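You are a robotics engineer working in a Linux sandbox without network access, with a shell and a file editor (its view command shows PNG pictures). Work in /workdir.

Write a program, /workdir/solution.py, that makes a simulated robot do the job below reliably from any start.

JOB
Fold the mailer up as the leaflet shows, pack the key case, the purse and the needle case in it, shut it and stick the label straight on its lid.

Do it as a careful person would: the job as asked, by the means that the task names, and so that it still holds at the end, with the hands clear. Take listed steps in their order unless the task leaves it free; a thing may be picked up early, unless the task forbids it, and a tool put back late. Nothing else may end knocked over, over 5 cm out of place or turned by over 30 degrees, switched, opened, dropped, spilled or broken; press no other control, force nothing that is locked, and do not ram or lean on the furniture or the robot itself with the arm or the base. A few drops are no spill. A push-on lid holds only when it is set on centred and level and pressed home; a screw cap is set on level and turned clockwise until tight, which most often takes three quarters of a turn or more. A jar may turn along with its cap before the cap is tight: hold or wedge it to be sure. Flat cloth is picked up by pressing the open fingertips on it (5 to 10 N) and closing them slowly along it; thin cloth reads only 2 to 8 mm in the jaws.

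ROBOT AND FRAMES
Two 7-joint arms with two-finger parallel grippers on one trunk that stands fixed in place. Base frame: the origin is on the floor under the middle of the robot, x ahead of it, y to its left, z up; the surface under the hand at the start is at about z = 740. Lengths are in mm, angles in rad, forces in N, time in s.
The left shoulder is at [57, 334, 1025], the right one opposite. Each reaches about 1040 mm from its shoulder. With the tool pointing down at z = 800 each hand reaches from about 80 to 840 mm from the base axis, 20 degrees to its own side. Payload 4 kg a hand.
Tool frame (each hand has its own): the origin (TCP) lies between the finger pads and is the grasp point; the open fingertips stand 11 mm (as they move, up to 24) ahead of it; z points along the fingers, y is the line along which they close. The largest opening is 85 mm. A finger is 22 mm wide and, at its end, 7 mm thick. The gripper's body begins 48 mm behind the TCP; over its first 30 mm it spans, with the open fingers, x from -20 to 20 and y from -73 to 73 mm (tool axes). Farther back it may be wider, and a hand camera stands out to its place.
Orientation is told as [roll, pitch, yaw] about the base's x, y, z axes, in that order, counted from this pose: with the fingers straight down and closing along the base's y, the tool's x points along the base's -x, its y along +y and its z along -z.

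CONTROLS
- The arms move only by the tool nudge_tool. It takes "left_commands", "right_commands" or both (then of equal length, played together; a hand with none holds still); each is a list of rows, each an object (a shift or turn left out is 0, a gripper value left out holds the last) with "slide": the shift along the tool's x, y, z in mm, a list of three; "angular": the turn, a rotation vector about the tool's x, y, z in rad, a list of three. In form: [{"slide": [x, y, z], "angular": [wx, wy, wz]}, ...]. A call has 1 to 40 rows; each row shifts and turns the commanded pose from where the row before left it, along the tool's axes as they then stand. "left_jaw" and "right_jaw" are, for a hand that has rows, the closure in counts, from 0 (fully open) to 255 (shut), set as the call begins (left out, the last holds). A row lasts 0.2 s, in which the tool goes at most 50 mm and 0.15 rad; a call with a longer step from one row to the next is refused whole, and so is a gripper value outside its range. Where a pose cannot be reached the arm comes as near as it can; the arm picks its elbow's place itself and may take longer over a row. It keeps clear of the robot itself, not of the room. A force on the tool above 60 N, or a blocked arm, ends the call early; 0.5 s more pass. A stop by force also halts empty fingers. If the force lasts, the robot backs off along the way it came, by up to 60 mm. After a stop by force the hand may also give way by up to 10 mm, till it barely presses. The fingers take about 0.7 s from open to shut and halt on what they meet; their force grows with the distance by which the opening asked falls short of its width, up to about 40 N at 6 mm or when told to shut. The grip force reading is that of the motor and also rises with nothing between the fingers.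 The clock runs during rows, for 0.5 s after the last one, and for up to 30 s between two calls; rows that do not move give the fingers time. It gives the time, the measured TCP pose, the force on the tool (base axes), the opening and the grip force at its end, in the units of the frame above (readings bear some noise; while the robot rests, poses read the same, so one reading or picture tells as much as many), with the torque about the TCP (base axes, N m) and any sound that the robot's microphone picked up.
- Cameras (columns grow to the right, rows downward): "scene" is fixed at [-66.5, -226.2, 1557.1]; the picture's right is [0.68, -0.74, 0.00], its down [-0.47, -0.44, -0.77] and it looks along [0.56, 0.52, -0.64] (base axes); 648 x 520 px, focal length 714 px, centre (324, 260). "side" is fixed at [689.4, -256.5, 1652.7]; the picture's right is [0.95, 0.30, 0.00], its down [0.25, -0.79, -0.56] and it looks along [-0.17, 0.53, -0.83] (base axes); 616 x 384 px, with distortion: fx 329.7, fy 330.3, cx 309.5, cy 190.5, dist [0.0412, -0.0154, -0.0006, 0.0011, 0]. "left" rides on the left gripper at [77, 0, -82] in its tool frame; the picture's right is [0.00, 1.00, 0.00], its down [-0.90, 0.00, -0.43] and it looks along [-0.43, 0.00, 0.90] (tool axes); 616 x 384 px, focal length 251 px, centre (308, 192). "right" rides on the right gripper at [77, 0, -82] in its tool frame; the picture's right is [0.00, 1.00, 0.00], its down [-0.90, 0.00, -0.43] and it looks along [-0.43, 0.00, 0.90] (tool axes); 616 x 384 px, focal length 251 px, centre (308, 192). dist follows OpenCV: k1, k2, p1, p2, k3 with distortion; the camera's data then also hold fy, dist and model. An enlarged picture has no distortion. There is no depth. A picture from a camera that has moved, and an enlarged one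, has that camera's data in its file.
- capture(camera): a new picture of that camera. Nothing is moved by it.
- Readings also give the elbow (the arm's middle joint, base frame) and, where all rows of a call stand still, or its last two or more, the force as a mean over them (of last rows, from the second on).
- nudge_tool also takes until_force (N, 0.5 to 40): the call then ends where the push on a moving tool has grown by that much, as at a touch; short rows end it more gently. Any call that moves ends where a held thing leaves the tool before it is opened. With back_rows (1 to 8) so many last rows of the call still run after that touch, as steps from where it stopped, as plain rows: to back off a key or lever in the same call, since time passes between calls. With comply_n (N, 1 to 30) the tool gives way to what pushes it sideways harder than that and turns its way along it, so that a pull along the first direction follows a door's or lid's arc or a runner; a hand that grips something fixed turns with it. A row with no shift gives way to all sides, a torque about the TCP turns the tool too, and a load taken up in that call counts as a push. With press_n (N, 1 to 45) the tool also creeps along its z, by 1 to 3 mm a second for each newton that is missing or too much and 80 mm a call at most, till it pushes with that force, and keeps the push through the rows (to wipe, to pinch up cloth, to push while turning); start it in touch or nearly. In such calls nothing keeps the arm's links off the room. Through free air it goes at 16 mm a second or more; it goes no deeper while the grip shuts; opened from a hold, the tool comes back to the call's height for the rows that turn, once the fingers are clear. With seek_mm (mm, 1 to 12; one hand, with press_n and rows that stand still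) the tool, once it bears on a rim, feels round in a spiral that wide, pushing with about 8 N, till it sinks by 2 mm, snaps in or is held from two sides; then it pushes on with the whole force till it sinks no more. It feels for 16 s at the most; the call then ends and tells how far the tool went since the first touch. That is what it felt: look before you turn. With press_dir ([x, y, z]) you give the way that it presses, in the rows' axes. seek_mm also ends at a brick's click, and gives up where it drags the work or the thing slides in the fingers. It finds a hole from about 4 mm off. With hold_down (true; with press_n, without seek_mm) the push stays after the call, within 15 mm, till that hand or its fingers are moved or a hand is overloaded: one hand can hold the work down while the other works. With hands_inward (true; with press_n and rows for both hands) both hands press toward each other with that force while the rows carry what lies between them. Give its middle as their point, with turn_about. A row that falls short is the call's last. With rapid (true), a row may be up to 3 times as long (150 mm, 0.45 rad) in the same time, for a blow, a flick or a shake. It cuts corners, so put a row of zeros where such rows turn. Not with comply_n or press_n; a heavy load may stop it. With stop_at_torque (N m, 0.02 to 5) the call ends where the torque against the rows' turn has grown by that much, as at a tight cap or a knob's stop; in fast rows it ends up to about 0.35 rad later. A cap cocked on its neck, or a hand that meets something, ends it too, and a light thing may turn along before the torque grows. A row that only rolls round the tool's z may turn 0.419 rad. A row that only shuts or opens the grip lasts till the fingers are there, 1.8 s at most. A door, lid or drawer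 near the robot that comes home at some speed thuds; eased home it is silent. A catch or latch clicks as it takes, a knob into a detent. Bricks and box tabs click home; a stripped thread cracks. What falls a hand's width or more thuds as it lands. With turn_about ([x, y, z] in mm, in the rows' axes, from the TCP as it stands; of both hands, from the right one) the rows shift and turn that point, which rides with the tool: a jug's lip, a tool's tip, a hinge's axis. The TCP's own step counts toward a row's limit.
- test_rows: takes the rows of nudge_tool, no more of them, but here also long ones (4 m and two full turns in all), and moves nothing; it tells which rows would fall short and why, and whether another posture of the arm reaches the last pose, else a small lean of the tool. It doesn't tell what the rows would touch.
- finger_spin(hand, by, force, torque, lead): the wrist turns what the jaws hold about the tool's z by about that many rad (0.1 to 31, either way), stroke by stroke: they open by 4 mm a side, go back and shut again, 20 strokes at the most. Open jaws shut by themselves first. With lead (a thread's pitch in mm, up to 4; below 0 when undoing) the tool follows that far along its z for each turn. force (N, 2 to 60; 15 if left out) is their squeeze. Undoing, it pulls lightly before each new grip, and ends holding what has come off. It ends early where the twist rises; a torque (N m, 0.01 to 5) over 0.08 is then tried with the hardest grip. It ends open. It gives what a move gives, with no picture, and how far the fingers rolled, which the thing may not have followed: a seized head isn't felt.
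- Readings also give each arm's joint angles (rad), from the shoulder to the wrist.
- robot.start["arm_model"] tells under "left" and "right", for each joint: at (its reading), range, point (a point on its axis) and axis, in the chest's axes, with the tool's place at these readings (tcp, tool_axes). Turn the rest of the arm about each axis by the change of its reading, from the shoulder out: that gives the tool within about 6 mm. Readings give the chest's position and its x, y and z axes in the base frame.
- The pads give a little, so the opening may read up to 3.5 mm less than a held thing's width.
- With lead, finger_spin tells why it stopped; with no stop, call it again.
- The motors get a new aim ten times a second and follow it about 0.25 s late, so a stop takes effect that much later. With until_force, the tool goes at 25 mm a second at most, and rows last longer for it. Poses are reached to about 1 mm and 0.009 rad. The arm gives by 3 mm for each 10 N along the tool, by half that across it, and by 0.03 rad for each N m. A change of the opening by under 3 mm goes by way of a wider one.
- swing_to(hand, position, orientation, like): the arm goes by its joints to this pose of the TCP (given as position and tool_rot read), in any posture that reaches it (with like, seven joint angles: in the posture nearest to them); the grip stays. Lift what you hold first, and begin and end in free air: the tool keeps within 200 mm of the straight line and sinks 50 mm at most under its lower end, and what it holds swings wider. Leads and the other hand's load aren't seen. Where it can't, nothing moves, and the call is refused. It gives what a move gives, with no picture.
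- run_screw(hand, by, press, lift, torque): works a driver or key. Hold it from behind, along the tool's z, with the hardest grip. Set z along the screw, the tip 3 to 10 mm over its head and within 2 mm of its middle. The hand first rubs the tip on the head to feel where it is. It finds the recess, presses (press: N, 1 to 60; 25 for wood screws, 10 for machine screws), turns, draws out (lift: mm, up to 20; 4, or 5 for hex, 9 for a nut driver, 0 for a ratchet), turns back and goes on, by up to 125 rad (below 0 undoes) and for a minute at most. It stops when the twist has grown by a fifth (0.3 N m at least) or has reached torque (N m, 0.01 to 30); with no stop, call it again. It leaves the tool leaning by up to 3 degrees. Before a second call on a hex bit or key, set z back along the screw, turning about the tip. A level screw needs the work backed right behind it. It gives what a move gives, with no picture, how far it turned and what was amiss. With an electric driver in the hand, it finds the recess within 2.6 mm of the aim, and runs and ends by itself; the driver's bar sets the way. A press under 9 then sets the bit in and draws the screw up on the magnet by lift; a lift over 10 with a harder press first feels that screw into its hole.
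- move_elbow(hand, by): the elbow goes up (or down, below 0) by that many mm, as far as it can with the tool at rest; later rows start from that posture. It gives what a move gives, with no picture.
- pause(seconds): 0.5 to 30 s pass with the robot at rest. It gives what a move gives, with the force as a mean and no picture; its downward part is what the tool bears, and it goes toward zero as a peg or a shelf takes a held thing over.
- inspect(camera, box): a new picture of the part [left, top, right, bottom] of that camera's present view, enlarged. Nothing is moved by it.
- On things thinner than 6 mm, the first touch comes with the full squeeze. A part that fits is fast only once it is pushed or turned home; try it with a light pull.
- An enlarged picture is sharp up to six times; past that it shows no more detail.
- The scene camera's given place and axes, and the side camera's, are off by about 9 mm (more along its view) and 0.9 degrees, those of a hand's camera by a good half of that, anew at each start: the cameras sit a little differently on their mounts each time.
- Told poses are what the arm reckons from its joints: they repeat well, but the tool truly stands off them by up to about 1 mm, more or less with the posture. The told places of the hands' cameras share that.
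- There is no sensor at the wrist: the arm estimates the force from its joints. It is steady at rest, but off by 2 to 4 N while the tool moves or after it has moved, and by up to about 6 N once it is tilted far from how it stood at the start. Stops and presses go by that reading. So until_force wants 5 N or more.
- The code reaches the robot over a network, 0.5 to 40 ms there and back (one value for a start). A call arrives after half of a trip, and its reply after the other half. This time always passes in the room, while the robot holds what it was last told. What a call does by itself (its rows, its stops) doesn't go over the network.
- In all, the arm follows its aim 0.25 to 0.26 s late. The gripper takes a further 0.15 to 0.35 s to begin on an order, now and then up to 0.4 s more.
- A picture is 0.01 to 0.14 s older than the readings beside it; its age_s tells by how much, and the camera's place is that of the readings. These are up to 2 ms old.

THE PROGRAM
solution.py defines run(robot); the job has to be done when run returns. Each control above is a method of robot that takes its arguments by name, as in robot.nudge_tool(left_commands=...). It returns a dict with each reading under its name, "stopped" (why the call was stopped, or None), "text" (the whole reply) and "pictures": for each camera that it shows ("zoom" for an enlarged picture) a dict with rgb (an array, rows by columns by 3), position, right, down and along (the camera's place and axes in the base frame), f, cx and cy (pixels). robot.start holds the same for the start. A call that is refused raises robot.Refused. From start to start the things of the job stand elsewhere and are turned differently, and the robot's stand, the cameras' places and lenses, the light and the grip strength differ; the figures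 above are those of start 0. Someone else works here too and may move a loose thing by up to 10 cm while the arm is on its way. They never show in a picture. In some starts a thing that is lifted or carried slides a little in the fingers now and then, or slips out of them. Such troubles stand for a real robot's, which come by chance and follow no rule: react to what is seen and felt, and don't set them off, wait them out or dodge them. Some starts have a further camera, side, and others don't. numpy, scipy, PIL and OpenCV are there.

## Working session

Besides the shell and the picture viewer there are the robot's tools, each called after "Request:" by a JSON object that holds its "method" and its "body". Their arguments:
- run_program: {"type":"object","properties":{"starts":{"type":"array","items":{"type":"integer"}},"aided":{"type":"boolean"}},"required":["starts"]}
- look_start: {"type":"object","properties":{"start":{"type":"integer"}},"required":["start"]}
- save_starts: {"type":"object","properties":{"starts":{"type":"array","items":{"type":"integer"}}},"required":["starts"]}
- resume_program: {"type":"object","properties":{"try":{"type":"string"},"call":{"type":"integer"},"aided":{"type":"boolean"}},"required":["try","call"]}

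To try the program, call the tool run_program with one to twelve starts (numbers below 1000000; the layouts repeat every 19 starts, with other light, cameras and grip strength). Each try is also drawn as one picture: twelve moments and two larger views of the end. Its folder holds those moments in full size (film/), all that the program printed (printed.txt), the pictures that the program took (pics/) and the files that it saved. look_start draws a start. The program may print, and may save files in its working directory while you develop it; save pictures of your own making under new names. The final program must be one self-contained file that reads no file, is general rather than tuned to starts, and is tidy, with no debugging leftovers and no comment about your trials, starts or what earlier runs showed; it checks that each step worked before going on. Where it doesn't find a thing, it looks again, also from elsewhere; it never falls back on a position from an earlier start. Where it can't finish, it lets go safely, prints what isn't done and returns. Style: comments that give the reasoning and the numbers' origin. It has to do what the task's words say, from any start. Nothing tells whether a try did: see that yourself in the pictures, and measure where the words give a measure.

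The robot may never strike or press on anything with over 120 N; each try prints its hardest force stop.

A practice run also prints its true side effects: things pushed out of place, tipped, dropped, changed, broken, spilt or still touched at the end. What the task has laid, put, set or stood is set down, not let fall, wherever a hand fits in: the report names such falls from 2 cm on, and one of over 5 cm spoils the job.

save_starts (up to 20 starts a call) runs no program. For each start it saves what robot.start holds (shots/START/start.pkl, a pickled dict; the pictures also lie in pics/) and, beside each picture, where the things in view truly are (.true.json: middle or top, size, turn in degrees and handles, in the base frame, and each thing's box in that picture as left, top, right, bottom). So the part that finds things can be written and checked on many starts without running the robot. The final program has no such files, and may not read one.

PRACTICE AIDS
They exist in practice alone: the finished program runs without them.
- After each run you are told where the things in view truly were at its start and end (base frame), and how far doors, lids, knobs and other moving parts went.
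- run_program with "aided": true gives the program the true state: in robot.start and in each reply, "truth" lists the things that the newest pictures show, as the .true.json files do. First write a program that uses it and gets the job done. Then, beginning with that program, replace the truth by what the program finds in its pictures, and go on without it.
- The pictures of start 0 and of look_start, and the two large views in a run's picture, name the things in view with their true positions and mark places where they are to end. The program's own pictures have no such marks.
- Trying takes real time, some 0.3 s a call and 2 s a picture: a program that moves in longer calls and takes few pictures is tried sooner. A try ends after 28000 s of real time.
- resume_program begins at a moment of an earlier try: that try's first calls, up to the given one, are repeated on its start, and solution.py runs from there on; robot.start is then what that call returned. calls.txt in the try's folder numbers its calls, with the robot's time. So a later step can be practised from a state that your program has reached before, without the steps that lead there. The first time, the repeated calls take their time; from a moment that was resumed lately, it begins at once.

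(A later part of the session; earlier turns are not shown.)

```bash
cd /workdir && sed -n 1,330p src/f_job.py
```

```text
# ---------------------------------------------------------------------------- the job

HOLD_IN = {'left': (-42, -5, 3, -15, 0, 180), 'right': (42, -5, 3, 15, 0, 0)}
CAMERA_FRONT = {'left': 258.0, 'right': 270.0}
SURVEY = [{'left': (400, 600, 1110, 0, 0, 180), 'right': (400, 30, 1110, 0, 0, 180)},
          {'left': (560, 520, 1110, -25, 0, 0), 'right': (560, -20, 1110, -25, 0, 0)}]
SURVEY_MORE = [{'left': (540, 560, 1090, 0, 0, 90), 'right': (480, -60, 1090, 0, 0, 90)},
               {'left': (450, 660, 1090, 0, 0, 0), 'right': (480, -100, 1090, 0, 0, -80)}]


class Job:
    def __init__(self, robot):
        self.arms = Arms(robot)
        self.cameras = {hand: Camera() for hand in HANDS}
        self.mailer = self.label = self.room = self.packing = self.shutting = None
        self.items = {}
        self.holder = None      # the hand that pins the mailer down, and where it stood
        self.carried = None     # the item in the left hand

    # ------------------------------------------------------------ moving and looking

    def go(self, hand, path, opening=None, **options):
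        self.both({hand: path}, jaws=None if opening is None else {hand: opening}, **options)

    def both(self, paths, **options):
        self.arms.go({hand: [self.mailer.out(p) for p in path] for hand, path in paths.items()}, **options)
        if self.holder:
            # If the holding hand gives way, the mailer goes with it.
            hand, was = self.holder
            self.holder = hand, self.arms.pose(hand)[:2]
            self.mailer.centre[:2] += self.holder[1] - was

    def where(self, hand):
        return self.mailer.into(self.arms.pose(hand))

    def view(self, hand):
        self.arms.wait(0.5)      # a picture is older than the camera's told place, so the arm has to rest
        picture = self.arms.note(self.arms.robot.capture(camera=hand))['pictures'][hand]
        return View(picture, self.cameras[hand], self.arms.width(hand))

    def look(self, hand, place=2.0, **creases):
        fit_mailer(self.mailer, [self.view(hand)], {'place': place, **creases}, reaches=(14, 10) * (place > 5) + (8, 5, 3, 2))

    def measure(self, hand, name, low, high, place=0.5, **creases):
        return fit_crease(self.mailer, [self.view(hand)], name, low, high, {'place': place, **creases})

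    def hold(self, hand, pose, opening=0, newtons=32, over=130):
        pose = np.asarray(pose, float)
        self.go(hand, [raised(pose, over), raised(pose, 5)], opening)
        self.arms.press(hand, newtons, hold_down=True)
        self.holder = hand, self.arms.pose(hand)[:2]

    def let_go(self):
        hand, _ = self.holder
        self.holder = None
        self.arms.aim[hand] = self.arms.pose(hand)
        here = self.where(hand)
        self.go(hand, [raised(here, 25)], speed=60, wait=1)
        self.go(hand, [raised(here, max(25, 135 - here[2]))])

    def park(self, hand, spin=None):
        """Takes a hand out to its own side, where it is free to turn."""
        here = self.mailer.into(self.arms.aim[hand])
        place = vec(SIDE[hand] * 240, -10, 170, SIDE[hand] * 10, 0, here[5])
        turned = np.r_[place[:5], here[5] if spin is None else spin]
        self.go(hand, [raised(here, max(0, 130 - here[2])), place], speed=240)
        if self.arms.flipped(hand):
            # A swing strays by up to 200 mm, so it is made above the upright lid.
            self.go(hand, [raised(place, 150)], speed=240)
            self.unflip(hand, raised(turned, 150))
        self.go(hand, [turned], speed=240)

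    def unflip(self, hand, pose):
        # The search for a way may fail; with the hand turned otherwise it is a different search.
        for spin in (pose[5], 90, 180, 30, 240):
            if self.arms.swing(hand, self.mailer.out(np.r_[pose[:5], spin])):
                return

    # ------------------------------------------------------------ finding things and making room

    def survey(self):
        """Finds everything from above, and from the blank's outline how the cameras sit on the hands."""
        views = []
        for attempt in attempts('not everything was found on the table'):
            if attempt != 1:
                views = []
            for poses in SURVEY_MORE if attempt == 1 else SURVEY:
                self.arms.go({hand: [vec(*pose)] for hand, pose in poses.items()}, speed=240, jaws=dict(left=0, right=0))
                views += [self.view(hand) for hand in HANDS]
            self.mailer = find_blank(views)
            if self.mailer is None:
                continue
            fit_mailer(self.mailer, views, {'place': 20}, list(self.cameras.values()))
            self.items = {name: find_item(name, views) for name in ITEMS}
            self.label = find_label(views)
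            if self.label and all(self.items.values()):
                break
        self.room = Room(*obstacles(views, self.mailer, self.items, self.label), self.label)

    def make_room(self):
        """Drags the blank to where both arms reach all of it, and first moves items that lie in the way."""
        m = self.mailer
        goal, self.packing, self.shutting = self.room.places(self.items)
        for attempt in attempts('the blank could not be brought to a clear place', 12):
            self.find_blank_again()
            off = np.linalg.norm(m.centre - goal.centre), abs(wrap(m.yaw - goal.yaw))
            arrived = off[0] < 4 + attempt / 2 and off[1] < 2 + attempt / 6
            path = [] if arrived else self.room.drag_path(m, goal, self.items)
            sweeps = [(place, FLAT) for place in path] + [(goal, LOW), (self.packing, LEFT_WALL)]
            for name in ITEMS:
                spot = self.room.spot_for(name, self.items, sweeps, m)
                if spot:
                    self.move_item(name, spot)
                    break
            else:
                if arrived:
                    return
                self.drag([place for place in path if abs(wrap(place.yaw - m.yaw)) < 65])

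    def find_blank_again(self):
        m = self.mailer
        for lean, back in ((-25, 0), (0, 60)):
            self.arms.go({'left': [vec(min(m.centre[0] + 90 + back, 620), m.centre[1], TABLE + 270, lean, 0, 0)],
                          'right': [vec(450, -60, TABLE + 270, 0, 0, 0)]}, speed=240, jaws={'left': 0})
            found = find_blank([self.view('left')])
            if found:
                m.centre, m.yaw = found.centre, found.yaw
                return
        raise Failed('the blank was lost from sight')

    def drag(self, path):
        """Both hands press on the blank and steer it: the pads grip card better than card grips the table."""
        m, arms = self.mailer, self.arms
        leftward = 90 - (m.yaw + wrap(path[-1].yaw - m.yaw) / 2)      # half way, one hand is beside the other
        spot = (105 + 30 * abs(cosd(leftward))) * vec(cosd(leftward), sind(leftward), 0)

        def on(places, z):
            return {hand: [np.r_[place.point(vec(0, 0, z) - s * spot), 0, -s * 15, 0] for place in places]
                    for hand, s in SIDE.items()}
        for z, speed in ((130, 240), (12, 200), (-2.5, 25)):      # aimed 7 mm into the card, a hand bears on it with 12 N
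            arms.go(on([m], z), speed=speed, jaws=dict(left=0, right=0), loaded=True)
        arms.go(on(path, -2.5), speed=60, loaded=True)
        arms.go(on(path[-1:], 6), speed=8, loaded=True)      # as the load eases, the blank catches up with the soft arms
        arms.go(on(path[-1:], 130))
        m.centre, m.yaw = path[-1].centre.copy(), path[-1].yaw

    # ------------------------------------------------------------ items

    def search(self, name):
        """Looks for an item from high above, from one place after another."""
        x, y = self.items[name].centre[:2]
        for x, y in ((np.clip(x, 450, 640), np.clip(y, 300, 640)), (480, 620), (640, 560), (520, 330)):
            here = self.arms.aim['left']
            self.arms.go({'left': [raised(here, max(0, TABLE + 130 - here[2])), vec(x, y, TABLE + 300, -25, 0, 0)]},
                         jaws={'left': 85})
            found = find_item(name, [self.view('left')], GRID[GRID[:, 0, 1] > 0])
            if found:
                self.items[name] = found
                return
        raise Failed(f'the {name} was not found')

    def pick(self, name):
        arms, width = self.arms, ITEMS[name][1]
        for _ in attempts(f'the {name} could not be picked up', 7):
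            # The last look is from just above it, in case it has been moved meanwhile.
            was = self.items[name]
            grip = grip_pose(was)
            low = np.hypot(*(arms.aim['left'] - grip)[:2]) < 120
            arms.go({'left': [raised(grip, 60 if low else 130), raised(grip, 60)]}, jaws={'left': 85})
            item = find_item(name, [self.view('left')], grid_round(was.centre, 130, 1.5))
            if item is None:
                self.search(name)
                continue
            self.items[name] = item
            if np.hypot(*(item.centre - was.centre)[:2]) > 15 or abs(wrap(item.yaw - was.yaw, 180)) > 15:
                continue
            spin = grip[5] + wrap(item.yaw - grip[5], 180)
            grip = vec(*item.centre[:2], grip[2], -25 * cosd(spin), -25 * sind(spin), spin)
            arms.go({'left': [raised(grip, 25)]}, jaws={'left': width + 20}, wait=1)
            if not arms.move({'left': [grip]}, speed=25, until_force=10):
                arms.go({'left': [grip]}, jaws={'left': width - 8}, wait=4)
                self.carried = name
                arms.go({'left': [raised(grip, 30)]}, speed=80)
                if self.still_holding():
                    return
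            arms.go({'left': [raised(arms.aim['left'], 40)]}, speed=80, jaws={'left': width + 20})

    def still_holding(self):
        # The pads give by up to 3.5 mm; with nothing between them the jaws go on to 8 mm under the width.
        if self.carried and abs(self.arms.width('left') - ITEMS[self.carried][1]) > 5:
            self.carried = None
        return self.carried is not None

    def set_down(self, pose):
        """Lowers the item until it bears on something, at most to `pose`, and opens."""
        arms, width = self.arms, ITEMS[self.carried][1]
        arms.move({'left': [pose]}, speed=20, until_force=6)
        arms.go({'left': [arms.pose('left')]}, jaws={'left': width + 14}, wait=3)
        self.carried = None

    def move_item(self, name, spot):
        arms = self.arms
        for _ in attempts(f'the {name} could not be moved out of the way'):
            self.pick(name)
            here = arms.aim['left']
            there = np.r_[spot.centre[:2], here[2:]]
            arms.go({'left': [there]}, speed=150)
            if self.still_holding():
                break
            self.search(name)
        arms.go({'left': [raised(there, -20)]}, speed=80)
        self.set_down(raised(there, -34))
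        arms.go({'left': [raised(there, 100)]})
        self.items[name] = Place(*there[:2], there[5])

    def pack(self, name, level):
        """Lays an item in the middle of the box, on what is there; the open hand fits nowhere else."""
        m, arms = self.mailer, self.arms
        hold = leaning(0, 25)      # away from the upright lid
        for _ in attempts(f'the {name} could not be packed'):
            self.pick(name)
            self.go('left', [raised(self.where('left'), 20), np.r_[-230, -20, 60, hold], np.r_[-170, -10, 120, hold]])
            if self.still_holding():
                break
            self.search(name)
        self.go('left', [np.r_[0, -6, 120, hold], np.r_[0, 2, 72, hold], np.r_[0, 6, level + 10, hold]], speed=150)
        self.set_down(m.out(np.r_[0, 6, level - 3, hold]))
        self.go('left', [np.r_[0, 2, 72, hold], np.r_[0, -6, 120, hold]], speed=150)
        self.go('left', [np.r_[0, -10, 130, hold]], 85, wait=2)
        self.look('left', back=2)
        self.go('left', [np.r_[-190, -10, 140, hold]])

    def pack_all(self):
        self.park('left')
        self.go('left', [np.r_[-60, -20, 190, leaning(0, 20)]], 85)
        self.look('left', back=3, lid=2)
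        self.go('left', [np.r_[-190, -10, 140, leaning(0, 25)]])
        level = 5.0
        for name, (_, _, height) in ITEMS.items():
            self.pack(name, level)
            level += height

    # ------------------------------------------------------------ folding

    def prise(self, hand, name, edge, inward, radius, hold, height=38):
        """Lifts a flat panel by friction: the fingers' side presses on its cut edge and rises round its crease."""
        m, arms = self.mailer, self.arms
        edge, inward = vec(*edge, 0), vec(*inward, 0)

        def at(z, bite):
            back = radius - np.sqrt(radius ** 2 - z ** 2)
            return touching(edge + (back + bite) * inward + vec(0, 0, z - 1), inward, hold, True)
        for attempt in attempts(f'the {name} panel would not lift', 4):
            self.go(hand, [raised(at(0, -7), 15), raised(at(0, -7), 4), at(0, -7)], speed=60, wait=2, loaded=True)
            idle = arms.force(hand)
            bite = 7.0 + attempt      # the arm gives about 1 mm to the newton sideways
            self.go(hand, [at(0, bite)], speed=30, wait=2, loaded=True)
            for rise in (np.arange(1, 13), np.arange(14, height + 1, 2)):
                push = (idle - arms.force(hand)) @ m.way(inward)
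                bite += np.clip((13 - push) * 0.6, -1, 4)
                self.go(hand, [at(z, bite) for z in rise], speed=30, loaded=True)
            self.go(hand, [at(height, -5), raised(at(0, -12), height + 15)], speed=60)
            if self.measure(hand, name, 0, 40, place=1.5) > 6:
                return

    def front_wall(self):
        hold, u = (0, 0, 90), -25

        def push(a):
            if a > 90:
                return touching(*on_panel({'front': a}, 'front', u, -61.4 - 57), hold)
            edge, _ = on_panel({'front': a}, 'front', u, -130.3)
            return touching(vec(u, edge[1] + 3, max(2, edge[2] - 20 + a / 12)), (0, 1, 0), hold)
        self.go('left', [(u - 60, -120, 200, *hold)], 0)
        self.hold('right', (0, 28, 7, 40, 0, 90))
        self.go('left', [(u, -130, 130, *hold)])
        self.look('left', place=4)
        self.prise('left', 'front', (u, -130.5), (0, 1), 69, hold)
        for attempt in attempts('the front wall would not stay up'):
            # A crease held for 8 s springs back to 0.65 of its fold beyond 12 degrees: 146 leaves 87.
            start, top = min(self.mailer.angles['front'], 60), 146 + 4 * attempt
            self.go('left', [push(start) - vec(0, 14, 0, 0, 0, 0)])
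            self.go('left', [push(a) for a in np.r_[np.arange(start, top - 3, 6), top]], speed=50, loaded=True)
            self.arms.wait(8)
            self.go('left', [push(a) for a in (120, 100, 85, 70, 60)], speed=100)
            self.go('left', [raised(self.where('left'), 100)])
            self.mailer.angles.update({'left front ear': -13, 'right front ear': -13})
            if self.measure('left', 'front', 20, 110, **{'left front ear': 6, 'right front ear': 6}) > 78:
                break
            self.go('left', [(u, -150, 100, *hold)])
        self.let_go()

    def raise_lid(self):
        """Pulls the back wall up by the flap: a push on the lid would bend the lid's crease instead."""
        m, arms = self.mailer, self.arms

        def hooked(fold, lead):
            v = 249.6 + 62 * cosd(fold) + 1.5 * sind(fold) - lead - 42.5
            return vec(0, v, max(6, 62 * sind(fold) - 14) - 11, 0, 0, 180)

        def pull(a):
            return vec(0, 61.4 + 189 * cosd(a), 38 + 189 * sind(a), 0, -max(0, a - 90) / 2, 180)
        self.go('right', [(130, 60, 135, 25, -28, 90)])
        self.go('left', [(-40, -60, 130, 0, 0, 90), (-30, 200, 110, 0, 0, 90), (0, 290, 100, 0, -5, 90)], 0)
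        self.hold('right', (0, 155, 7, 25, -28, 90), over=30)
        self.look('left', place=4)
        self.go('left', [(0, 325, 30, 0, -5, 90)])
        self.prise('left', 'flap', (0, 311.5), (0, -1), 62, (0, -5, 90))
        self.go('left', [(0, 290, 70, 0, 0, 90), (0, 275, 70, 0, 0, 180)], 85)
        fold = m.angles['flap']
        self.go('left', [raised(hooked(fold, -8), 30), hooked(fold, -8), hooked(fold, 4)], speed=50, loaded=True)
        self.go('left', [hooked(f, 4) for f in np.arange(fold, 66, 5)], speed=25, loaded=True)
        self.go('left', [(0, 250, 38, 0, 0, 180)], 0, speed=45, wait=4, loaded=True)
        if arms.width('left') < 1.2:
            raise Failed('the flap was not caught')
        self.let_go()
        self.park('right', 270)
        self.hold('right', (50, -20, 7, 45, -12, 270))
        self.go('left', [pull(a) for a in (*range(0, 101, 10), 108, 116)], speed=80, loaded=True)
        arms.wait(6)
        self.go('left', [pull(a) for a in (108, 100, 90, 80, 72)], speed=120, loaded=True)
        self.go('left', [pull(72)], 85, wait=3)
        self.go('left', [raised(pull(72), 40), (30, 255, 245, 0, -12, 90)])
        self.let_go()
        m.angles.update(lid=2, flap=10)
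        if self.measure('left', 'back', 0, 90, place=2, lid=3, flap=5) < 40:
            raise Failed('the back wall did not come up')
```

```bash
cd /workdir && sed -n 330,640p src/f_job.py
```

```text
    def back_wall(self):
        self.raise_lid()
        u = 30

        def push(a):
            return touching(*on_panel({'back': a}, 'back', u, 61.4 + 55), (0, np.interp(a, (80, 135), (28, 6)), 90))
        self.park('right', 180)
        self.hold('right', (205, 10, -8, 25, 0, 180), 85)
        for attempt in attempts('the back wall would not stay up'):
            self.go('left', [(u, 275, 230, 0, -8, 90), (u, 275, 160, 0, -3, 90), (u, 275, 40, 0, 0, 90),
                             (u, 230, 35, 0, 12, 90), (u, 200, 35, 0, 20, 90)], 0)
            self.go('left', [(u, 170, 40, 0, 26, 90), (u, 140, 45, 0, 30, 90), push(75)], speed=80)
            self.go('left', [push(a) for a in (85, 95, 105, 115, 125, 133, 140, 147, 153 + 3 * attempt)], speed=50, loaded=True)
            self.arms.wait(8)
            self.go('left', [push(a) for a in (130, 115, 100, 85, 75)] + [(u, 160, 60, 0, 5, 90)], speed=100)
            self.go('left', [(u, 180, 230, 0, 0, 90)])
            if self.measure('left', 'back', 40, 110, place=2, lid=3, flap=5) > 75:
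                break
        self.let_go()
        self.go('left', [(-220, 180, 240, 0, 0, 90)])

    def ear(self, side, end):
        m, s, e, name = self.mailer, SIDE[side], END[end], f'{side} {end} ear'

        def push(fold):
            part = np.clip((fold - 30) / 70, 0, 1) if end == 'back' else 0
            hold = (s * (48 - 15 * part), -10 - 10 * part if end == 'back' else 0, CAMERA_FRONT[side])
            return above(touching(*on_panel({end: m.angles[end], name: fold}, name, s * (95 + 44), e * (61.4 + 17)), hold), 9)
        for attempt in attempts(f'the {name} would not stay in'):
            start, top = min(m.angles[name], 50), 150 + 3 * attempt
            first = push(start) + vec(0, e * 20, 0, 0, 0, 0)
            away = first + vec(s * 45, 0, 45, 0, 0, 0)
            self.go(side, [raised(away, 100), away, first], 0)
            self.go(side, [push(fold) for fold in np.r_[np.arange(start, top, 12), top]], speed=60, loaded=True)
            self.arms.wait(7)
            self.go(side, [push(fold) for fold in (125, 105, 85, 65)] + [push(65) + vec(s * 70, 0, 50, 0, 0, 0)], speed=100)
            if self.measure(side, name, -14, 120, place=1, **{end: 4}) > 75:
                break

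    def ears(self):
        for side in HANDS:
            if self.holder:
                self.let_go()
            self.park(side, CAMERA_FRONT[side])
            self.park(OTHER[side], HOLD_IN[OTHER[side]][5])
            self.hold(OTHER[side], HOLD_IN[OTHER[side]])
            for end in ('back', 'front'):
                self.ear(side, end)
        for end in END:
            self.true_wall(end)

    def true_wall(self, end):
        """Sets a wall upright, within the 8 degrees that its crease holds by friction; else its ears bar the side walls."""
        e = END[end]

        def push(a):
            return touching(*on_panel({end: a}, end, 76, e * (61.4 + 48)), (52, 22 if e > 0 else -6, CAMERA_FRONT['right']))
        away = push(62) + vec(70, 0, 30, 0, 0, 0)
        self.go('right', [away, push(62)])
        self.go('right', [push(80), push(89)], speed=40, loaded=True, wait=1)
        self.go('right', [push(62), away], speed=150)
        self.mailer.angles[end] = 87.0

    def side_wall(self, side):
        m, s = self.mailer, SIDE[side]
        outer, top, inner = (f'{side} {name}' for name in ('outer', 'top', 'inner'))
        self.park(side, 90)
        self.go(side, [(s * 230, 0, 100, 0, 0, 90)], 0)
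        self.look(side, place=3)
        for _ in attempts(f'the {side} wall would not come up'):
            self.go(side, [(s * 255, 0, 60, 0, 0, 90)], 0)
            self.prise(side, inner, (s * 242, 0), (-s, 0), 72, (0, 0, 90), 50)
            enter = hook_path(s, [(150, 1.8), (134, 2.2)])
            self.go(side, [raised(enter[0], 30), enter[0]], 70, speed=100)
            self.go(side, [enter[1]] + hook_path(s, [(130, 10), (128, 20), (126, 35)]), speed=50, loaded=True)
            self.go(side, hook_path(s, [(112, 45), (100, 58), (100, 70), (100, 80), (100, 89)]), speed=60, loaded=True, wait=10)
            self.go(side, hook_path(s, [(100, 75), (100, 60), (105, 40), (165, 33), (200, 20)]), speed=120)
            m.angles[inner] = 15.0
            if self.measure(side, outer, 0, 80, **{inner: 5}) > 20:
                break
        self.roll(side)
        self.lock(side)
        m.angles.update({outer: 90.0, top: 93.0, inner: 87.0, f'{side} front ear': 90.0, f'{side} back ear': 90.0})

    def roll(self, side):
        """Raises the strip again and curls the inner wall over the ears, between the fingers."""
        s = SIDE[side]

        def under(radius, angle, lean=50):
            return finger_at(round_side_crease(s, radius, angle), 55, leaning(s * lean, 0), (-s, 0, 0))
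        self.go(side, [under(155, min(self.mailer.angles[f'{side} outer'] - 6, 27), 45), under(110, 33)], 55)
        self.go(side, [under(105, a) for a in (45, 60, 75, 88)], speed=70, loaded=True)
        self.go(side, [roll_pose(s, curl, 55) for curl in (*range(45, 116, 10), 123, 130)], speed=40, spin_rate=25, loaded=True)
        for curl, opening in ((141, 42), (153, 30), (168, 18), (180, 12)):
            self.go(side, [roll_pose(s, curl, opening)], opening, speed=12, spin_rate=10, loaded=True, wait=1)

    def lock(self, side):
        """The palm presses the fold down while the fingers steer the tabs into their slots."""
        arms, s = self.arms, SIDE[side]
        fold, seat = vec(s * 94, 0, 74), np.r_[s * 94, 5, 20, leaning(0, 30)]
        arms.heard.clear()
        self.go(side, [seat], speed=30, spin_rate=15, loaded=True)
        arms.press(side, 6)
        self.go(side, [swung(self.where(side), fold, (0, -s * 7, 0))], spin_rate=7, wait=1, loaded=True)
        arms.press(side, 45, wait=8)
        arms.press(side, 45, wait=4, jaws={side: 19})
        self.go(side, [swung(raised(self.where(side), 14), fold, (0, s * 5, 0))], 24, speed=40)
        self.go(side, [raised(seat, 100)], speed=120)
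        if not any('click' in sound for sound in arms.heard):
            raise Failed(f'the {side} wall did not lock')

    def slide(self):
        """The holding hand takes the half-made box farther out, where the left one has room to lean back."""
        m, pose = self.mailer, vec(*HOLD_IN['right'])
        shift = np.r_[m.local(self.packing.centre), 0, 0, 0]
        self.go('right', [raised(pose, 130), raised(pose, 8)], 0)
        self.go('right', [raised(pose, -5)], speed=25, loaded=True)
        self.go('right', [raised(pose, -5) + shift], speed=50, loaded=True)
        self.go('right', [raised(pose, 5) + shift], speed=8, loaded=True)
        m.centre = self.packing.centre.copy()
        self.go('left', [(-200, 0, 170, -10, 0, 90)], 0)
        self.look('left', place=8)
        self.hold('right', pose, over=5)

    def side_walls(self):
        self.side_wall('right')
        self.let_go()
        self.park('left', 90)
        self.park('right', HOLD_IN['right'][5])
        self.slide()
        self.side_wall('left')
        self.let_go()
        self.park('right')

    # ------------------------------------------------------------ shutting

    def wings(self):
        """Both hands turn the wings in and lower the lid by them till the side walls keep them there."""
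        m, arms = self.mailer, self.arms
        back = m.angles['back']
        tilt = back + m.angles['lid'] - 90
        grip = {hand: wing_pose(hand, back, tilt, 0) for hand in HANDS}
        for hand in HANDS:
            self.park(hand, grip[hand][5])
        self.both({hand: [p + vec(SIDE[hand] * 80, 0, 60, 0, 0, 0), raised(p, 50), p] for hand, p in grip.items()},
                  jaws=dict(left=60, right=60))
        self.both({hand: [p] for hand, p in grip.items()}, jaws=dict(left=0, right=0), wait=4)
        if min(map(arms.width, HANDS)) < 1.2:
            raise Failed('a wing was not caught')
        self.both({hand: [wing_pose(hand, back, tilt, fold) for fold in range(12, 97, 12)] for hand in HANDS}, loaded=True)
        slide = m.local(self.shutting.centre)
        self.both({hand: [wing_pose(hand, back, part * 50, 96) + np.r_[part * slide, 0, 0, 0]
                          for part in np.linspace(0.1, 1, 10)] for hand in HANDS}, loaded=True, speed=60, spin_rate=20)
        m.centre += m.way(slide)
        arms.wait(6)
        at = {hand: m.into(arms.aim[hand]) for hand in HANDS}
        self.both({hand: [p] for hand, p in at.items()}, jaws=dict(left=24, right=24), wait=3)
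        self.both({hand: [backed(p, 21)] for hand, p in at.items()}, speed=100)
        self.both({hand: [backed(p, 21) + vec(SIDE[hand] * out, 0, up, 0, 0, 0) for out, up in ((110, 0), (170, 110))]
                   for hand, p in at.items()}, speed=150)
        if arms.flipped('left'):
            self.unflip('left', vec(-240, -10, 220, -10, 0, 90))
        self.park('left', 90)
        self.park('right', 0)
        m.angles.update({'lid': 36.0, 'left wing': 87.0, 'right wing': 87.0})
        self.go('left', [(-130, -50, 240, -15, -15, 90)], 85)
        self.measure('left', 'lid', 10, 60, place=8, back=2, flap=4)

    def shut(self):
        m, arms = self.mailer, self.arms
        self.hold('right', (99.5, 0, 65, 25, 0, 0), 70, newtons=20, over=40)
        self.look('left', back=1, lid=3, flap=3)
        back, flap = m.angles['back'], m.angles['flap']
        tilt = m.angles['lid'] + back - 90
        # A push on the face of an uncreased flap only shuts the lid, so it is first driven by its edge.
        legs = [(np.interp(fold, (flap, 45, 115), (tilt, 48, 52)), fold) for fold in np.linspace(flap, 115, 12)]
        path = [flap_pose(back, tilt, fold, tilt + fold < 125) for tilt, fold in legs]
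        self.go('left', [backed(path[0], 25) + vec(-120, 0, 10, 0, 0, 0), backed(path[0], 25)], 0)
        self.go('left', path, speed=40, loaded=True)
        arms.wait(6)
        self.go('left', [flap_pose(back, 50, fold, False) for fold in (100, 85, 70, 55, 40)], speed=60, loaded=True)
        self.go('left', [(-15, -70, 215, 0, -15, 90)], SPAN)
        if self.measure('left', 'flap', 0, 100, lid=4) < 45:
            raise Failed('the flap would not fold')
        legs = [(22, 60), (32, 60), (42, 62), (47, 70), (49, 80), (49, 90), (49, 100), (49, 108), (49, 115),
                (55, 115), (60, 114), (65, 112), (70, 108)]
        self.go('left', [raised(tuck_pose(back, *legs[0]), 40)])
        self.go('left', [tuck_pose(back, *leg) for leg in legs], speed=35, loaded=True)
        self.go('left', [lid_pose(back, *leg) for leg in ((75, 70, 6), (82, 78, 3), (88, 80, 0))], speed=25, loaded=True)
        arms.press('left', 10, wait=20)
        self.go('left', [raised(self.where('left'), 40), (-160, 0, 170, -10, 0, 180)])
        self.let_go()
        self.park('right')
        self.go('left', [(-30, -50, 200, 0, -15, 90)], 85)
        m.angles.update(front=88.0, back=90.0, flap=88.0)
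        if self.measure('left', 'lid', 30, 100, place=3) < 85:
            raise Failed('the lid did not stay shut')

    # ------------------------------------------------------------ the label

    def find_label_again(self):
        """The left hand looks down on the feeder from beside it, where it can stay while the right one peels."""
        for attempt in attempts('the label was not found', 4):
            was = self.label
            self.arms.go({'left': [vec(min(was.centre[0], 700) - 20, was.centre[1] + 110, TABLE + 210 + 40 * attempt, -12, 12, 90)]},
                         jaws={'left': 85})
            view = self.view('left')
            self.label = find_label([view], grid_round(was.centre, 220, 2.0)) or was
            if fit_label(self.label, [view]) > 0.6 and np.hypot(*(self.label.centre - was.centre)[:2]) < 30:
                return

    def peel(self):
        """Takes the label off its feeder; gives the angle between the hand and the label's side."""
        arms = self.arms
        for _ in attempts('the label would not come off'):
            self.find_label_again()
            askew = self.room.label_heading(self.label, self.mailer)
            at = lambda roll, v=0, z=0: self.label.out(label_pose(roll, askew) + vec(0, v, z, 0, 0, 0))
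            ready = raised(backed(at(PITCH), 70), 60)
            arms.go({'right': [np.r_[arms.aim['right'][:5], ready[5]]]})
            arms.go({'right': [raised(ready, 50), ready]}, jaws={'right': 28})
            was = self.label.centre.copy()
            if fit_label(self.label, [self.view('left')], loose=3) < 0.5 or np.hypot(*(self.label.centre - was)[:2]) > 8:
                continue
            arms.go({'right': [backed(at(PITCH), 35)]})
            arms.go({'right': [at(PITCH)]}, speed=40, wait=2)
            arms.go({'right': [at(PITCH)]}, jaws={'right': 0}, wait=5, loaded=True)
            # Bent up by 60 degrees, a corner peels at 5 N, well under the 15 N that shift the feeder.
            arms.go({'right': [at(roll) for roll in np.linspace(PITCH, 60, 5)]}, speed=20, spin_rate=25, loaded=True)
            arms.go({'right': [at(60, -5, 9)]}, speed=8, loaded=True)
            arms.go({'right': [at(55, -30, 70)]}, speed=60)
            if fit_label(Place(*self.label.centre[:2], self.label.yaw, self.label.centre[2]), [self.view('left')], loose=1) < 0.5:
                return askew

    def stick(self, askew):
        m, arms = self.mailer, self.arms
        # The leaflet has the label a little right of the middle, clear of the print on the lid.
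        spot = Place(*m.point((20, 0, 0))[:2], m.yaw, TABLE + 72)

        def lay(roll, slope, up=0):
            return spot.out(label_pose(roll, askew) + vec(0, 61 * (1 - cosd(slope)), 61 * sind(slope) + up, 0, 0, 0))

        def tap(u, v, up):
            return spot.out((u, v, up, 0, 0, 90))
        self.go('left', [(-120, 60, 230, 0, 0, 90)], 85)
        arms.go({'right': [lay(15, 28, 70), lay(0, 28, 15)]}, speed=150)
        self.view('left')
        arms.go({'right': [lay(*leg) for leg in ((0, 28), (0, 22), (8, 16), (16, 10), (24, 5), (30, 0))]},
                speed=15, spin_rate=15, loaded=True, wait=1)
        arms.go({'left': [tap(0, 28, 90), tap(0, 28, 4)]}, jaws={'left': 0})
        arms.press('left', 8, hold_down=True)
        arms.go({'right': [lay(36, 0, 2)]}, jaws={'right': 6}, wait=3, loaded=True)
        arms.go({'right': [backed(lay(36, 0, 2), 25)]}, speed=25)
        arms.go({'right': [backed(lay(36, 0, 2), 120) + vec(0, -150, 60, 0, 0, 0)]})
        arms.go({'left': [tap(0, 28, 20)]})
        for u, v in ((0, 0), (-31, 31), (31, 31), (31, 0), (-31, 0), (0, -31), (-31, -31), (31, -31)):
            arms.go({'left': [tap(u, v, 12), tap(u, v, 1)]}, speed=100)
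            arms.press('left', 10, wait=5)
            arms.go({'left': [tap(u, v, 12)]}, speed=100)
        self.go('left', [(-10, -50, 200, 0, -15, 90)], 85)
        view = self.view('left')
        fit_mailer(m, [view], {'place': 2})
        spot.centre[2] = TABLE + 71
        if fit_label(spot, [view], slack=1) < 0.6 or abs(wrap(spot.yaw - m.yaw)) > 5:
            raise Failed('the label does not lie straight on the lid')

    def label_lid(self):
        self.stick(self.peel())

    # ------------------------------------------------------------ the whole

    def steps(self):
        return [('find the things', self.survey), ('make room', self.make_room),
                ('fold the front wall', self.front_wall), ('fold the back wall', self.back_wall),
                ('fold the ears', self.ears), ('fold and lock the side walls', self.side_walls),
                ('pack the three things', self.pack_all), ('turn the wings in', self.wings),
                ('shut the lid', self.shut), ('stick the label on', self.label_lid)]

    def withdraw(self):
        """Sets down what is carried, opens both hands and lifts them clear."""
        arms = self.arms
        if self.carried:
            self.set_down(np.r_[arms.aim['left'][:2], TABLE, arms.aim['left'][3:]])
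        for hand in HANDS:
            here = arms.aim[hand] = arms.pose(hand)
            arms.move({hand: [here]}, jaws={hand: max(arms.width(hand), 24)}, wait=3)
            arms.move({hand: [backed(here, 40), raised(backed(here, 40), max(0, TABLE + 200 - here[2]))]}, speed=80)


def run(robot):
    job = Job(robot)
    steps = job.steps()
    for number, (_, step) in enumerate(steps):
        try:
            step()
        except (Failed, robot.Refused) as reason:
            print(f'Stopped: {reason}. Not done: ' + '; '.join(name for name, _ in steps[number:]) + '.')
            job.withdraw()
            return
    print('The mailer is folded, packed, shut and labelled.')
```

```bash
cd /workdir && cat src/c_vision.py
```

```text
# ---------------------------------------------------------------------------- seeing

# A hand's camera in tool axes: its place, and its right, down and viewing directions as columns.
CAMERA_AT, CAMERA_AXES = vec(77, 0, -82), np.array([[0, -0.903, -0.43], [1, 0, 0], [0, -0.43, 0.903]])
CELL = 4.0            # maps of the table have cells of this size; rows go with y, columns with x
GRID = np.stack(np.meshgrid(np.arange(120, 1080, CELL), np.arange(-480, 960, CELL)), -1)


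def ramp(value, low, high):
    return np.clip((value - low) / (high - low), 0, 1)


def disc(radius):
    return cv2.getStructuringElement(cv2.MORPH_ELLIPSE, (2 * radius + 1,) * 2)


class Camera:
    """What has been learnt about a hand camera: how it sits on its mount, and the table's colour in it."""

    def __init__(self):
        self.mount = np.zeros(6)      # shift in mm and turn in degrees, in its own axes
        self.table = None


class View:
    """A picture. Colours are logarithms less the table's, which cancels the cast and most shading."""

    def __init__(self, picture, camera, opening):
        self.camera, self.f, self.middle = camera, picture['f'], vec(picture['cx'], picture['cy']) - 0.5
        self.told = vec(*picture['position']), np.array([picture[k] for k in ('right', 'down', 'along')], float).T
        red, green, blue = np.moveaxis(np.log(picture['rgb'].astype(np.float32) + 8), -1, 0)
        colours = np.dstack([(red + green + blue) / 3, red - blue, green - (red + blue) / 2])
        colours = cv2.GaussianBlur(colours, (0, 0), 0.7)
        self.shown = self.beside_fingers(colours.shape[:2], opening)
        if camera.table is None:
            # Table and card fill most of the work area, and the table is the cooler of the two.
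            area = (np.abs(GRID - (600, 300)) < (200, 330)).all(-1) & (self.from_above(self.shown, 0) > 0.99)
            sample = self.from_above(colours, 0)[area]
            camera.table = np.median(sample[sample[:, 1] < np.percentile(sample[:, 1], 45)], 0)
        self.colours = colours - camera.table
        self.light, self.warm, self.green = np.moveaxis(self.colours, -1, 0)

    def beside_fingers(self, shape, opening):
        """1 where the camera's own fingers and their links are not in the picture."""
        shown, y, z = np.ones(shape, np.uint8), opening / 2, TIP - shortening(opening)
        for s in (-1, 1):
            for half, outline in ((11, [(y, z), (y + 13, z), (y + 13, z - 45), (y, z - 45)]),
                                  (15, [(y, z - 38), (y + 30, z - 42), (66, -62), (66, -80), (0, -80), (0, -52)])):
                corners = np.array([(x, s * a, b) for x in (-half, half) for a, b in outline])
                local = (corners - CAMERA_AT) @ CAMERA_AXES
                pixels = self.pixels(self.told[0] + local @ self.told[1].T)
                cv2.fillConvexPoly(shown, cv2.convexHull(np.int32(pixels)), 0)
        return np.float32(cv2.erode(shown, disc(6 if self.camera.mount.any() else 16)))

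    def eye(self):
        return self.told[0] + self.told[1] @ self.camera.mount[:3]

    def pixels(self, points):
        local = (points - self.eye()) @ (self.told[1] @ turn(np.radians(self.camera.mount[3:])))
        return self.middle + self.f * local[..., :2] / np.maximum(local[..., 2:], 1e-3)

    def sample(self, image, pixels):
        return cv2.remap(np.float32(image), np.float32(np.clip(pixels, -1e4, 1e4)), None, cv2.INTER_LINEAR)

    def from_above(self, image, height, grid=GRID):
        """The image laid out on a level plane so high over the table."""
        return self.sample(image, self.pixels(np.dstack([grid, np.full(grid.shape[:2], TABLE + height)])))

    def across(self, points, across, reach):
        """Colours on short lines across edges, a pixel apart, with the lines' directions in the picture."""
        at = self.pixels(points)
        normal = self.pixels(points + across) - at
        normal /= np.linalg.norm(normal, axis=1, keepdims=True) + 1e-9
        lines = at[:, None] + np.arange(-reach, reach + 1)[:, None] * normal[:, None]
        return self.sample(self.colours, lines), self.sample(self.shown, lines) > 0.99, normal


def is_card(colours):
    # Card is 0.55 warmer than the table; red leather is as warm, but lacks 0.3 of green.
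    return ramp(colours[..., 1], 0.18, 0.38) * ramp(colours[..., 2], -0.2, -0.1)


def is_item(name, colours):
    """1 on the red key case, the green purse or the blue needle case: half way from the table's colour to its."""
    warm, green = colours[..., 1], colours[..., 2]
    return {'key case': np.minimum(ramp(-green, 0.06, 0.18), ramp(warm, 0.2, 0.4)),
            'purse': ramp(green, 0.1, 0.22),
            'needle case': ramp(-warm, 0.16, 0.32)}[name]


def mosaic(views, measure, height, grid=GRID):
    """The mean of a measure over all views, as a map, and where any of them shows it."""
    total = sum(view.from_above(measure(view.colours) * view.shown, height, grid) for view in views)
    count = sum(view.from_above(view.shown, height, grid) for view in views)
    return total / np.maximum(count, 0.5), count > 0.5


def stamp(outlines, yaw, radius, cell=CELL):
    """Outlines, turned by yaw, filled on a square whose middle is their origin."""
    half = int(radius / cell)
    image = np.zeros((2 * half + 1,) * 2, np.uint8)
    for outline in outlines:
        cv2.fillPoly(image, [np.int32((np.array(outline) @ turn_z(yaw)[:2, :2].T / cell + half) * 16)], 1, shift=4)
    return image


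def best_match(image, pattern, yaws, height=0.0, grid=GRID):
    """The place where pattern(yaw) fits the map best, and how well."""
    best = -np.inf, None
    for yaw in yaws:
        scores = cv2.filter2D(np.float32(image), -1, np.float32(pattern(yaw)), borderType=cv2.BORDER_CONSTANT)
        row, column = np.unravel_index(scores.argmax(), scores.shape)
        if scores[row, column] > best[0]:
            best = scores[row, column], Place(*grid[row, column], yaw, TABLE + height)
    return best


def against_ring(inside, width):
    """A pattern that gives the mean inside a shape less the mean on a ring round it."""
    ring = cv2.dilate(inside, disc(width)) - inside
    return inside / inside.sum() - ring / ring.sum()


def strongest(response):
    """For each line, the offset of its strongest response, to a part of a pixel, and that response."""
    reach = response.shape[1] // 2
    rows = np.arange(len(response))
    best = 1 + (response - 0.15 * (np.arange(-reach, reach + 1) / reach) ** 2)[:, 1:-1].argmax(1)
    before, peak, after = (response[rows, best + k] for k in (-1, 0, 1))
    part = np.clip((after - before) / np.maximum(2 * (2 * peak - before - after), 1e-3), -0.5, 0.5)
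    return best - reach + part, peak


def settle(numbers, spread, apply, project, match, reaches):
    """Adjusts a model's numbers till its edges lie on those in the pictures (robust least squares).

    apply(numbers) sets the model, project() gives its points' pixels, and match(reach) gives for the
    points in sight their numbers, their edges' normals, how far off the real edges lie, and weights.
    """
    first, spread = np.array(numbers, float), np.asarray(spread, float)
    numbers = first.copy()
    for reach in reaches:
        apply(numbers)
        index, normal, miss, weight = match(reach)
        base, slopes = project()[index], []
        for step in 0.01 * np.eye(len(numbers)):
            apply(numbers + step)
            slopes.append(dot(project()[index] - base, normal) / 0.01)
        slopes, change = np.array(slopes), np.zeros(len(numbers))
        for scale in np.geomspace(reach / 2, 0.7, 6):
            weighted = slopes * weight / (1 + ((change @ slopes - miss) / scale) ** 2) ** 2
            change = np.linalg.solve(weighted @ slopes.T + np.diag(spread ** -2.0),
                                     weighted @ miss + (first - numbers) / spread ** 2)
        numbers += change
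    apply(numbers)


def card_edges(mailer, view, reach):
    """How well an edge of card shows at each offset across each of the mailer's edges in sight."""
    index, shift, across, on_card = mailer.seen_edges(view.eye())
    colours, shown, normal = view.across(mailer.rim()[index] + shift, across, reach + 2)
    inside, outside = (colours[:, :-4] + colours[:, 1:-3]) / 2, (colours[:, 3:-1] + colours[:, 4:]) / 2
    shown = shown[:, :-4] & shown[:, 4:]
    step = np.where(on_card[:, None], np.abs(inside - outside)[..., 0] / 0.35 * is_card(outside),
                    (inside - outside)[..., 1] / 0.45)
    return index, normal, np.tanh(np.maximum(step, 0)) * is_card(colours[:, :-4]) * shown, colours, shown, on_card


def fit_mailer(mailer, views, loose, cameras=(), reaches=(8, 5, 3, 2)):
    """Fits the mailer to the pictures. `loose` is {'place' or a crease: how far off it may be}."""
    creases = [name for name in loose if name != 'place']

    def apply(numbers):
        mailer.centre[:2], mailer.yaw = numbers[:2], numbers[2]
        mailer.angles.update(zip(creases, numbers[3:]))
        for camera, mount in zip(cameras, numbers[3 + len(creases):].reshape(-1, 6)):
            camera.mount = mount.copy()

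    def match(reach):
        parts = []
        for k, view in enumerate(views):
            index, normal, response, _, _, on_card = card_edges(mailer, view, reach + 1)
            miss, strength = strongest(response)
            parts.append((index + k * len(RIM_PANEL), normal, miss, ramp(strength, 0.25, 0.6) * np.where(on_card, 0.3, 1)))
        return [np.concatenate(part) for part in zip(*parts)]

    place = loose.get('place', 0.01)
    # The mounts are told to be off by about 5 mm and half a degree.
    settle(np.r_[mailer.centre[:2], mailer.yaw, [mailer.angles[name] for name in creases],
                 np.ravel([camera.mount for camera in cameras])],
           [place, place, place / 2] + [loose[name] for name in creases] + [3, 3, 6, 0.4, 0.4, 0.4] * len(cameras),
           apply, lambda: np.vstack([view.pixels(mailer.rim()) for view in views]), match, reaches)


def agreement(mailer, view, reach=2):
    """Each edge that shows where the model has it counts for it; a missing one, or table instead of card, against."""
    index, _, response, colours, shown, on_card = card_edges(mailer, view, reach)
    inside = colours[:, 0]
    missing = is_card(inside) * np.where(on_card, 0.3, 0.5)
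    table = (1 - ramp(inside[:, 1], 0.1, 0.25)) * ramp(inside[:, 0], -1.2, -0.8)
    return np.sum((response.max(1) - missing - table) * shown.all(1))


def fit_crease(mailer, views, name, low, high, loose):
    """Finds how far a crease is folded, anywhere from low to high, while the `loose` parts give a little."""
    before = mailer.centre.copy(), mailer.yaw, dict(mailer.angles)

    def trial(angle):
        mailer.centre, mailer.yaw, mailer.angles = before[0].copy(), before[1], {**before[2], name: angle}
    angles, scores = np.arange(low, high + 1, 2.0), []
    for angle in angles:
        trial(angle)
        scores.append(sum(agreement(mailer, view, 4) for view in views))
    scores, found = np.array(scores), []
    for _ in range(3):
        angle = angles[scores.argmax()]
        scores[np.abs(angles - angle) < 7] = -np.inf
        trial(angle)
        fit_mailer(mailer, views, {**loose, name: 4}, reaches=(6, 4, 2))
        found.append((sum(agreement(mailer, view) for view in views), mailer.centre, mailer.yaw, mailer.angles))
    _, mailer.centre, mailer.yaw, mailer.angles = max(found, key=lambda fit: fit[0])
    return mailer.angles[name]


def find_blank(views):
    """The flat blank, wherever it lies in the views, or None."""
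    card, seen = mosaic(views, is_card, CARD)
    score, place = best_match((card - 0.5) * seen, lambda yaw: against_ring(stamp(BLANK, yaw, 350), 5),
                              range(-180, 180, 3))
    if score < 0.45:
        return None
    mailer = Mailer(*place.centre[:2], place.yaw)
    fit_mailer(mailer, views, {'place': 20})
    mailer.score = score
    return mailer


def find_item(name, views, grid=GRID):
    """Where an item lies on the table, or None: the patch of its colour that has its size."""
    cell = grid[0, 1, 0] - grid[0, 0, 0]
    colour, _ = mosaic(views, lambda colours: is_item(name, colours), ITEMS[name][2], grid)
    colour = cv2.morphologyEx(colour, cv2.MORPH_CLOSE, disc(int(6 / cell)))      # bridges stitching and zip
    pattern = lambda yaw: against_ring(stamp([item_outline(name)], yaw, 75, cell), int(np.ceil(9 / cell)))
    score, place = best_match(colour, pattern, range(-90, 90, 10), 0, grid)
    score, place = best_match(colour, pattern, place.yaw + np.arange(-8, 9, 2), 0, grid)
    place.score = score
    return place if score > 0.4 else None


def find_label(views, grid=GRID):
    """The label on its feeder, or None: a white square with the dark feeder behind and beside it."""
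    cell = grid[0, 1, 0] - grid[0, 0, 0]
    light, seen = mosaic(views, lambda colours: np.clip(colours[..., 0], -0.5, 0.4), LABEL_HEIGHT, grid)
    light = cv2.morphologyEx(light, cv2.MORPH_CLOSE, disc(int(5 / cell)))      # wipes out the print

    def pattern(yaw):
        label = stamp([LABEL], yaw, 120, cell)
        feeder = stamp([FEEDER], yaw, 120, cell) & ~label
        return (against_ring(label, int(12 / cell)) + label / label.sum() - feeder / feeder.sum()) / 2
    score, place = best_match(light, pattern, range(-180, 180, 6), LABEL_HEIGHT, grid)
    place.score = score
    return place if score > 0.3 else None


def fit_label(place, views, loose=10.0, slack=0.01):
    """Fits a level label's outline to the pictures; gives the share of its edge that shows there."""
    rim, outward = along_outline(LABEL, 3)

    glare = [0.0]      # white paper looks a little larger than it is

    def apply(numbers):
        place.centre, place.yaw, glare[0] = numbers[:3].copy(), numbers[3], numbers[4]

    def outline():
        return place.point(rim + glare[0] * outward)

    def match(reach):
        parts = []
        for k, view in enumerate(views):
            colours, shown, normal = view.across(outline(), place.way(outward), reach + 2)
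            # Paper is brighter than all round it. Undoing the logarithm keeps blur from shifting the edge.
            light = np.exp(colours[..., 0])
            step = (light[:, :-2] - light[:, 2:]) / light.max(1, keepdims=True) * shown[:, :-2] * shown[:, 2:]
            miss, strength = strongest(step * 2.5)
            parts.append((np.arange(len(rim)) + k * len(rim), normal, miss, ramp(strength, 0.1, 0.3)))
        return [np.concatenate(part) for part in zip(*parts)]

    settle(np.r_[place.centre, place.yaw, 0], [loose, loose, slack, loose, 1], apply,
           lambda: np.vstack([view.pixels(outline()) for view in views]), match, (10, 6, 3, 2))
    _, _, miss, weight = match(3)
    return np.mean(weight * (np.abs(miss) < 1.5))


def bare_table(view):
    """1 where the picture shows the bare table: large, smooth patches of its colour."""
    soft = cv2.GaussianBlur(view.colours, (0, 0), 1.0)
    slope = np.hypot(*np.gradient(soft, axis=(0, 1))).max(-1)
    even = (slope < 0.03) & (np.abs(soft[..., 1]) < 0.18) & (np.abs(soft[..., 2]) < 0.07) & (soft[..., 0] > -1)
    count, patches = cv2.connectedComponents(np.uint8(even & (view.shown > 0)), connectivity=4)
    size = np.bincount(patches.ravel(), minlength=count)
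    light, warm = (np.bincount(patches.ravel(), part.ravel(), count) / np.maximum(size, 1)
                   for part in (view.light, view.warm))
    good = (size > 1500) & (np.abs(light) < 0.4) & (warm < 0.08)
    good[0] = False
    return cv2.dilate(cv2.morphologyEx(np.uint8(good[patches]), cv2.MORPH_CLOSE, disc(2)), disc(2))


def obstacles(views, mailer, items, label):
    """The cells taken by things that stay where they are, and the x of the table's near edge.

    A cell is free if some camera saw the table, the blank or an item there.
    """
    free = np.max([view.from_above(bare_table(view), 0) for view in views], 0) > 0.5
    edge = GRID[0, np.argmax(free[np.abs(GRID[:, 0, 1] - 300) < 450].mean(0) > 0.15), 0] - 4
    loose = covered(mailer, BLANK)
    for name, item in items.items():
        loose |= covered(item, [item_outline(name, 15)])
    free |= cv2.dilate(np.uint8(loose), disc(3)) > 0
    free |= GRID[..., 0] < edge + 16      # the table's edging and the air before it
    blocked = cv2.morphologyEx(np.uint8(~free), cv2.MORPH_OPEN, disc(3)) > 0      # slivers are shadows
    return blocked & ~covered(label, [FEEDER_ROOM]), edge


def covered(place, outlines):
    """The cells of the map under outlines given in a place's frame."""
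    cells = np.zeros(GRID.shape[:2], np.uint8)
    for outline in outlines:
        corners = place.point([(u, v, 0) for u, v in outline])[:, :2]
        cv2.fillPoly(cells, [np.int32((corners - GRID[0, 0]) / CELL * 16)], 1, shift=4)
    return cells > 0


def grid_round(point, radius, cell):
    steps = np.arange(-radius, radius, cell)
    return np.stack(np.meshgrid(point[0] + steps, point[1] + steps), -1)
```

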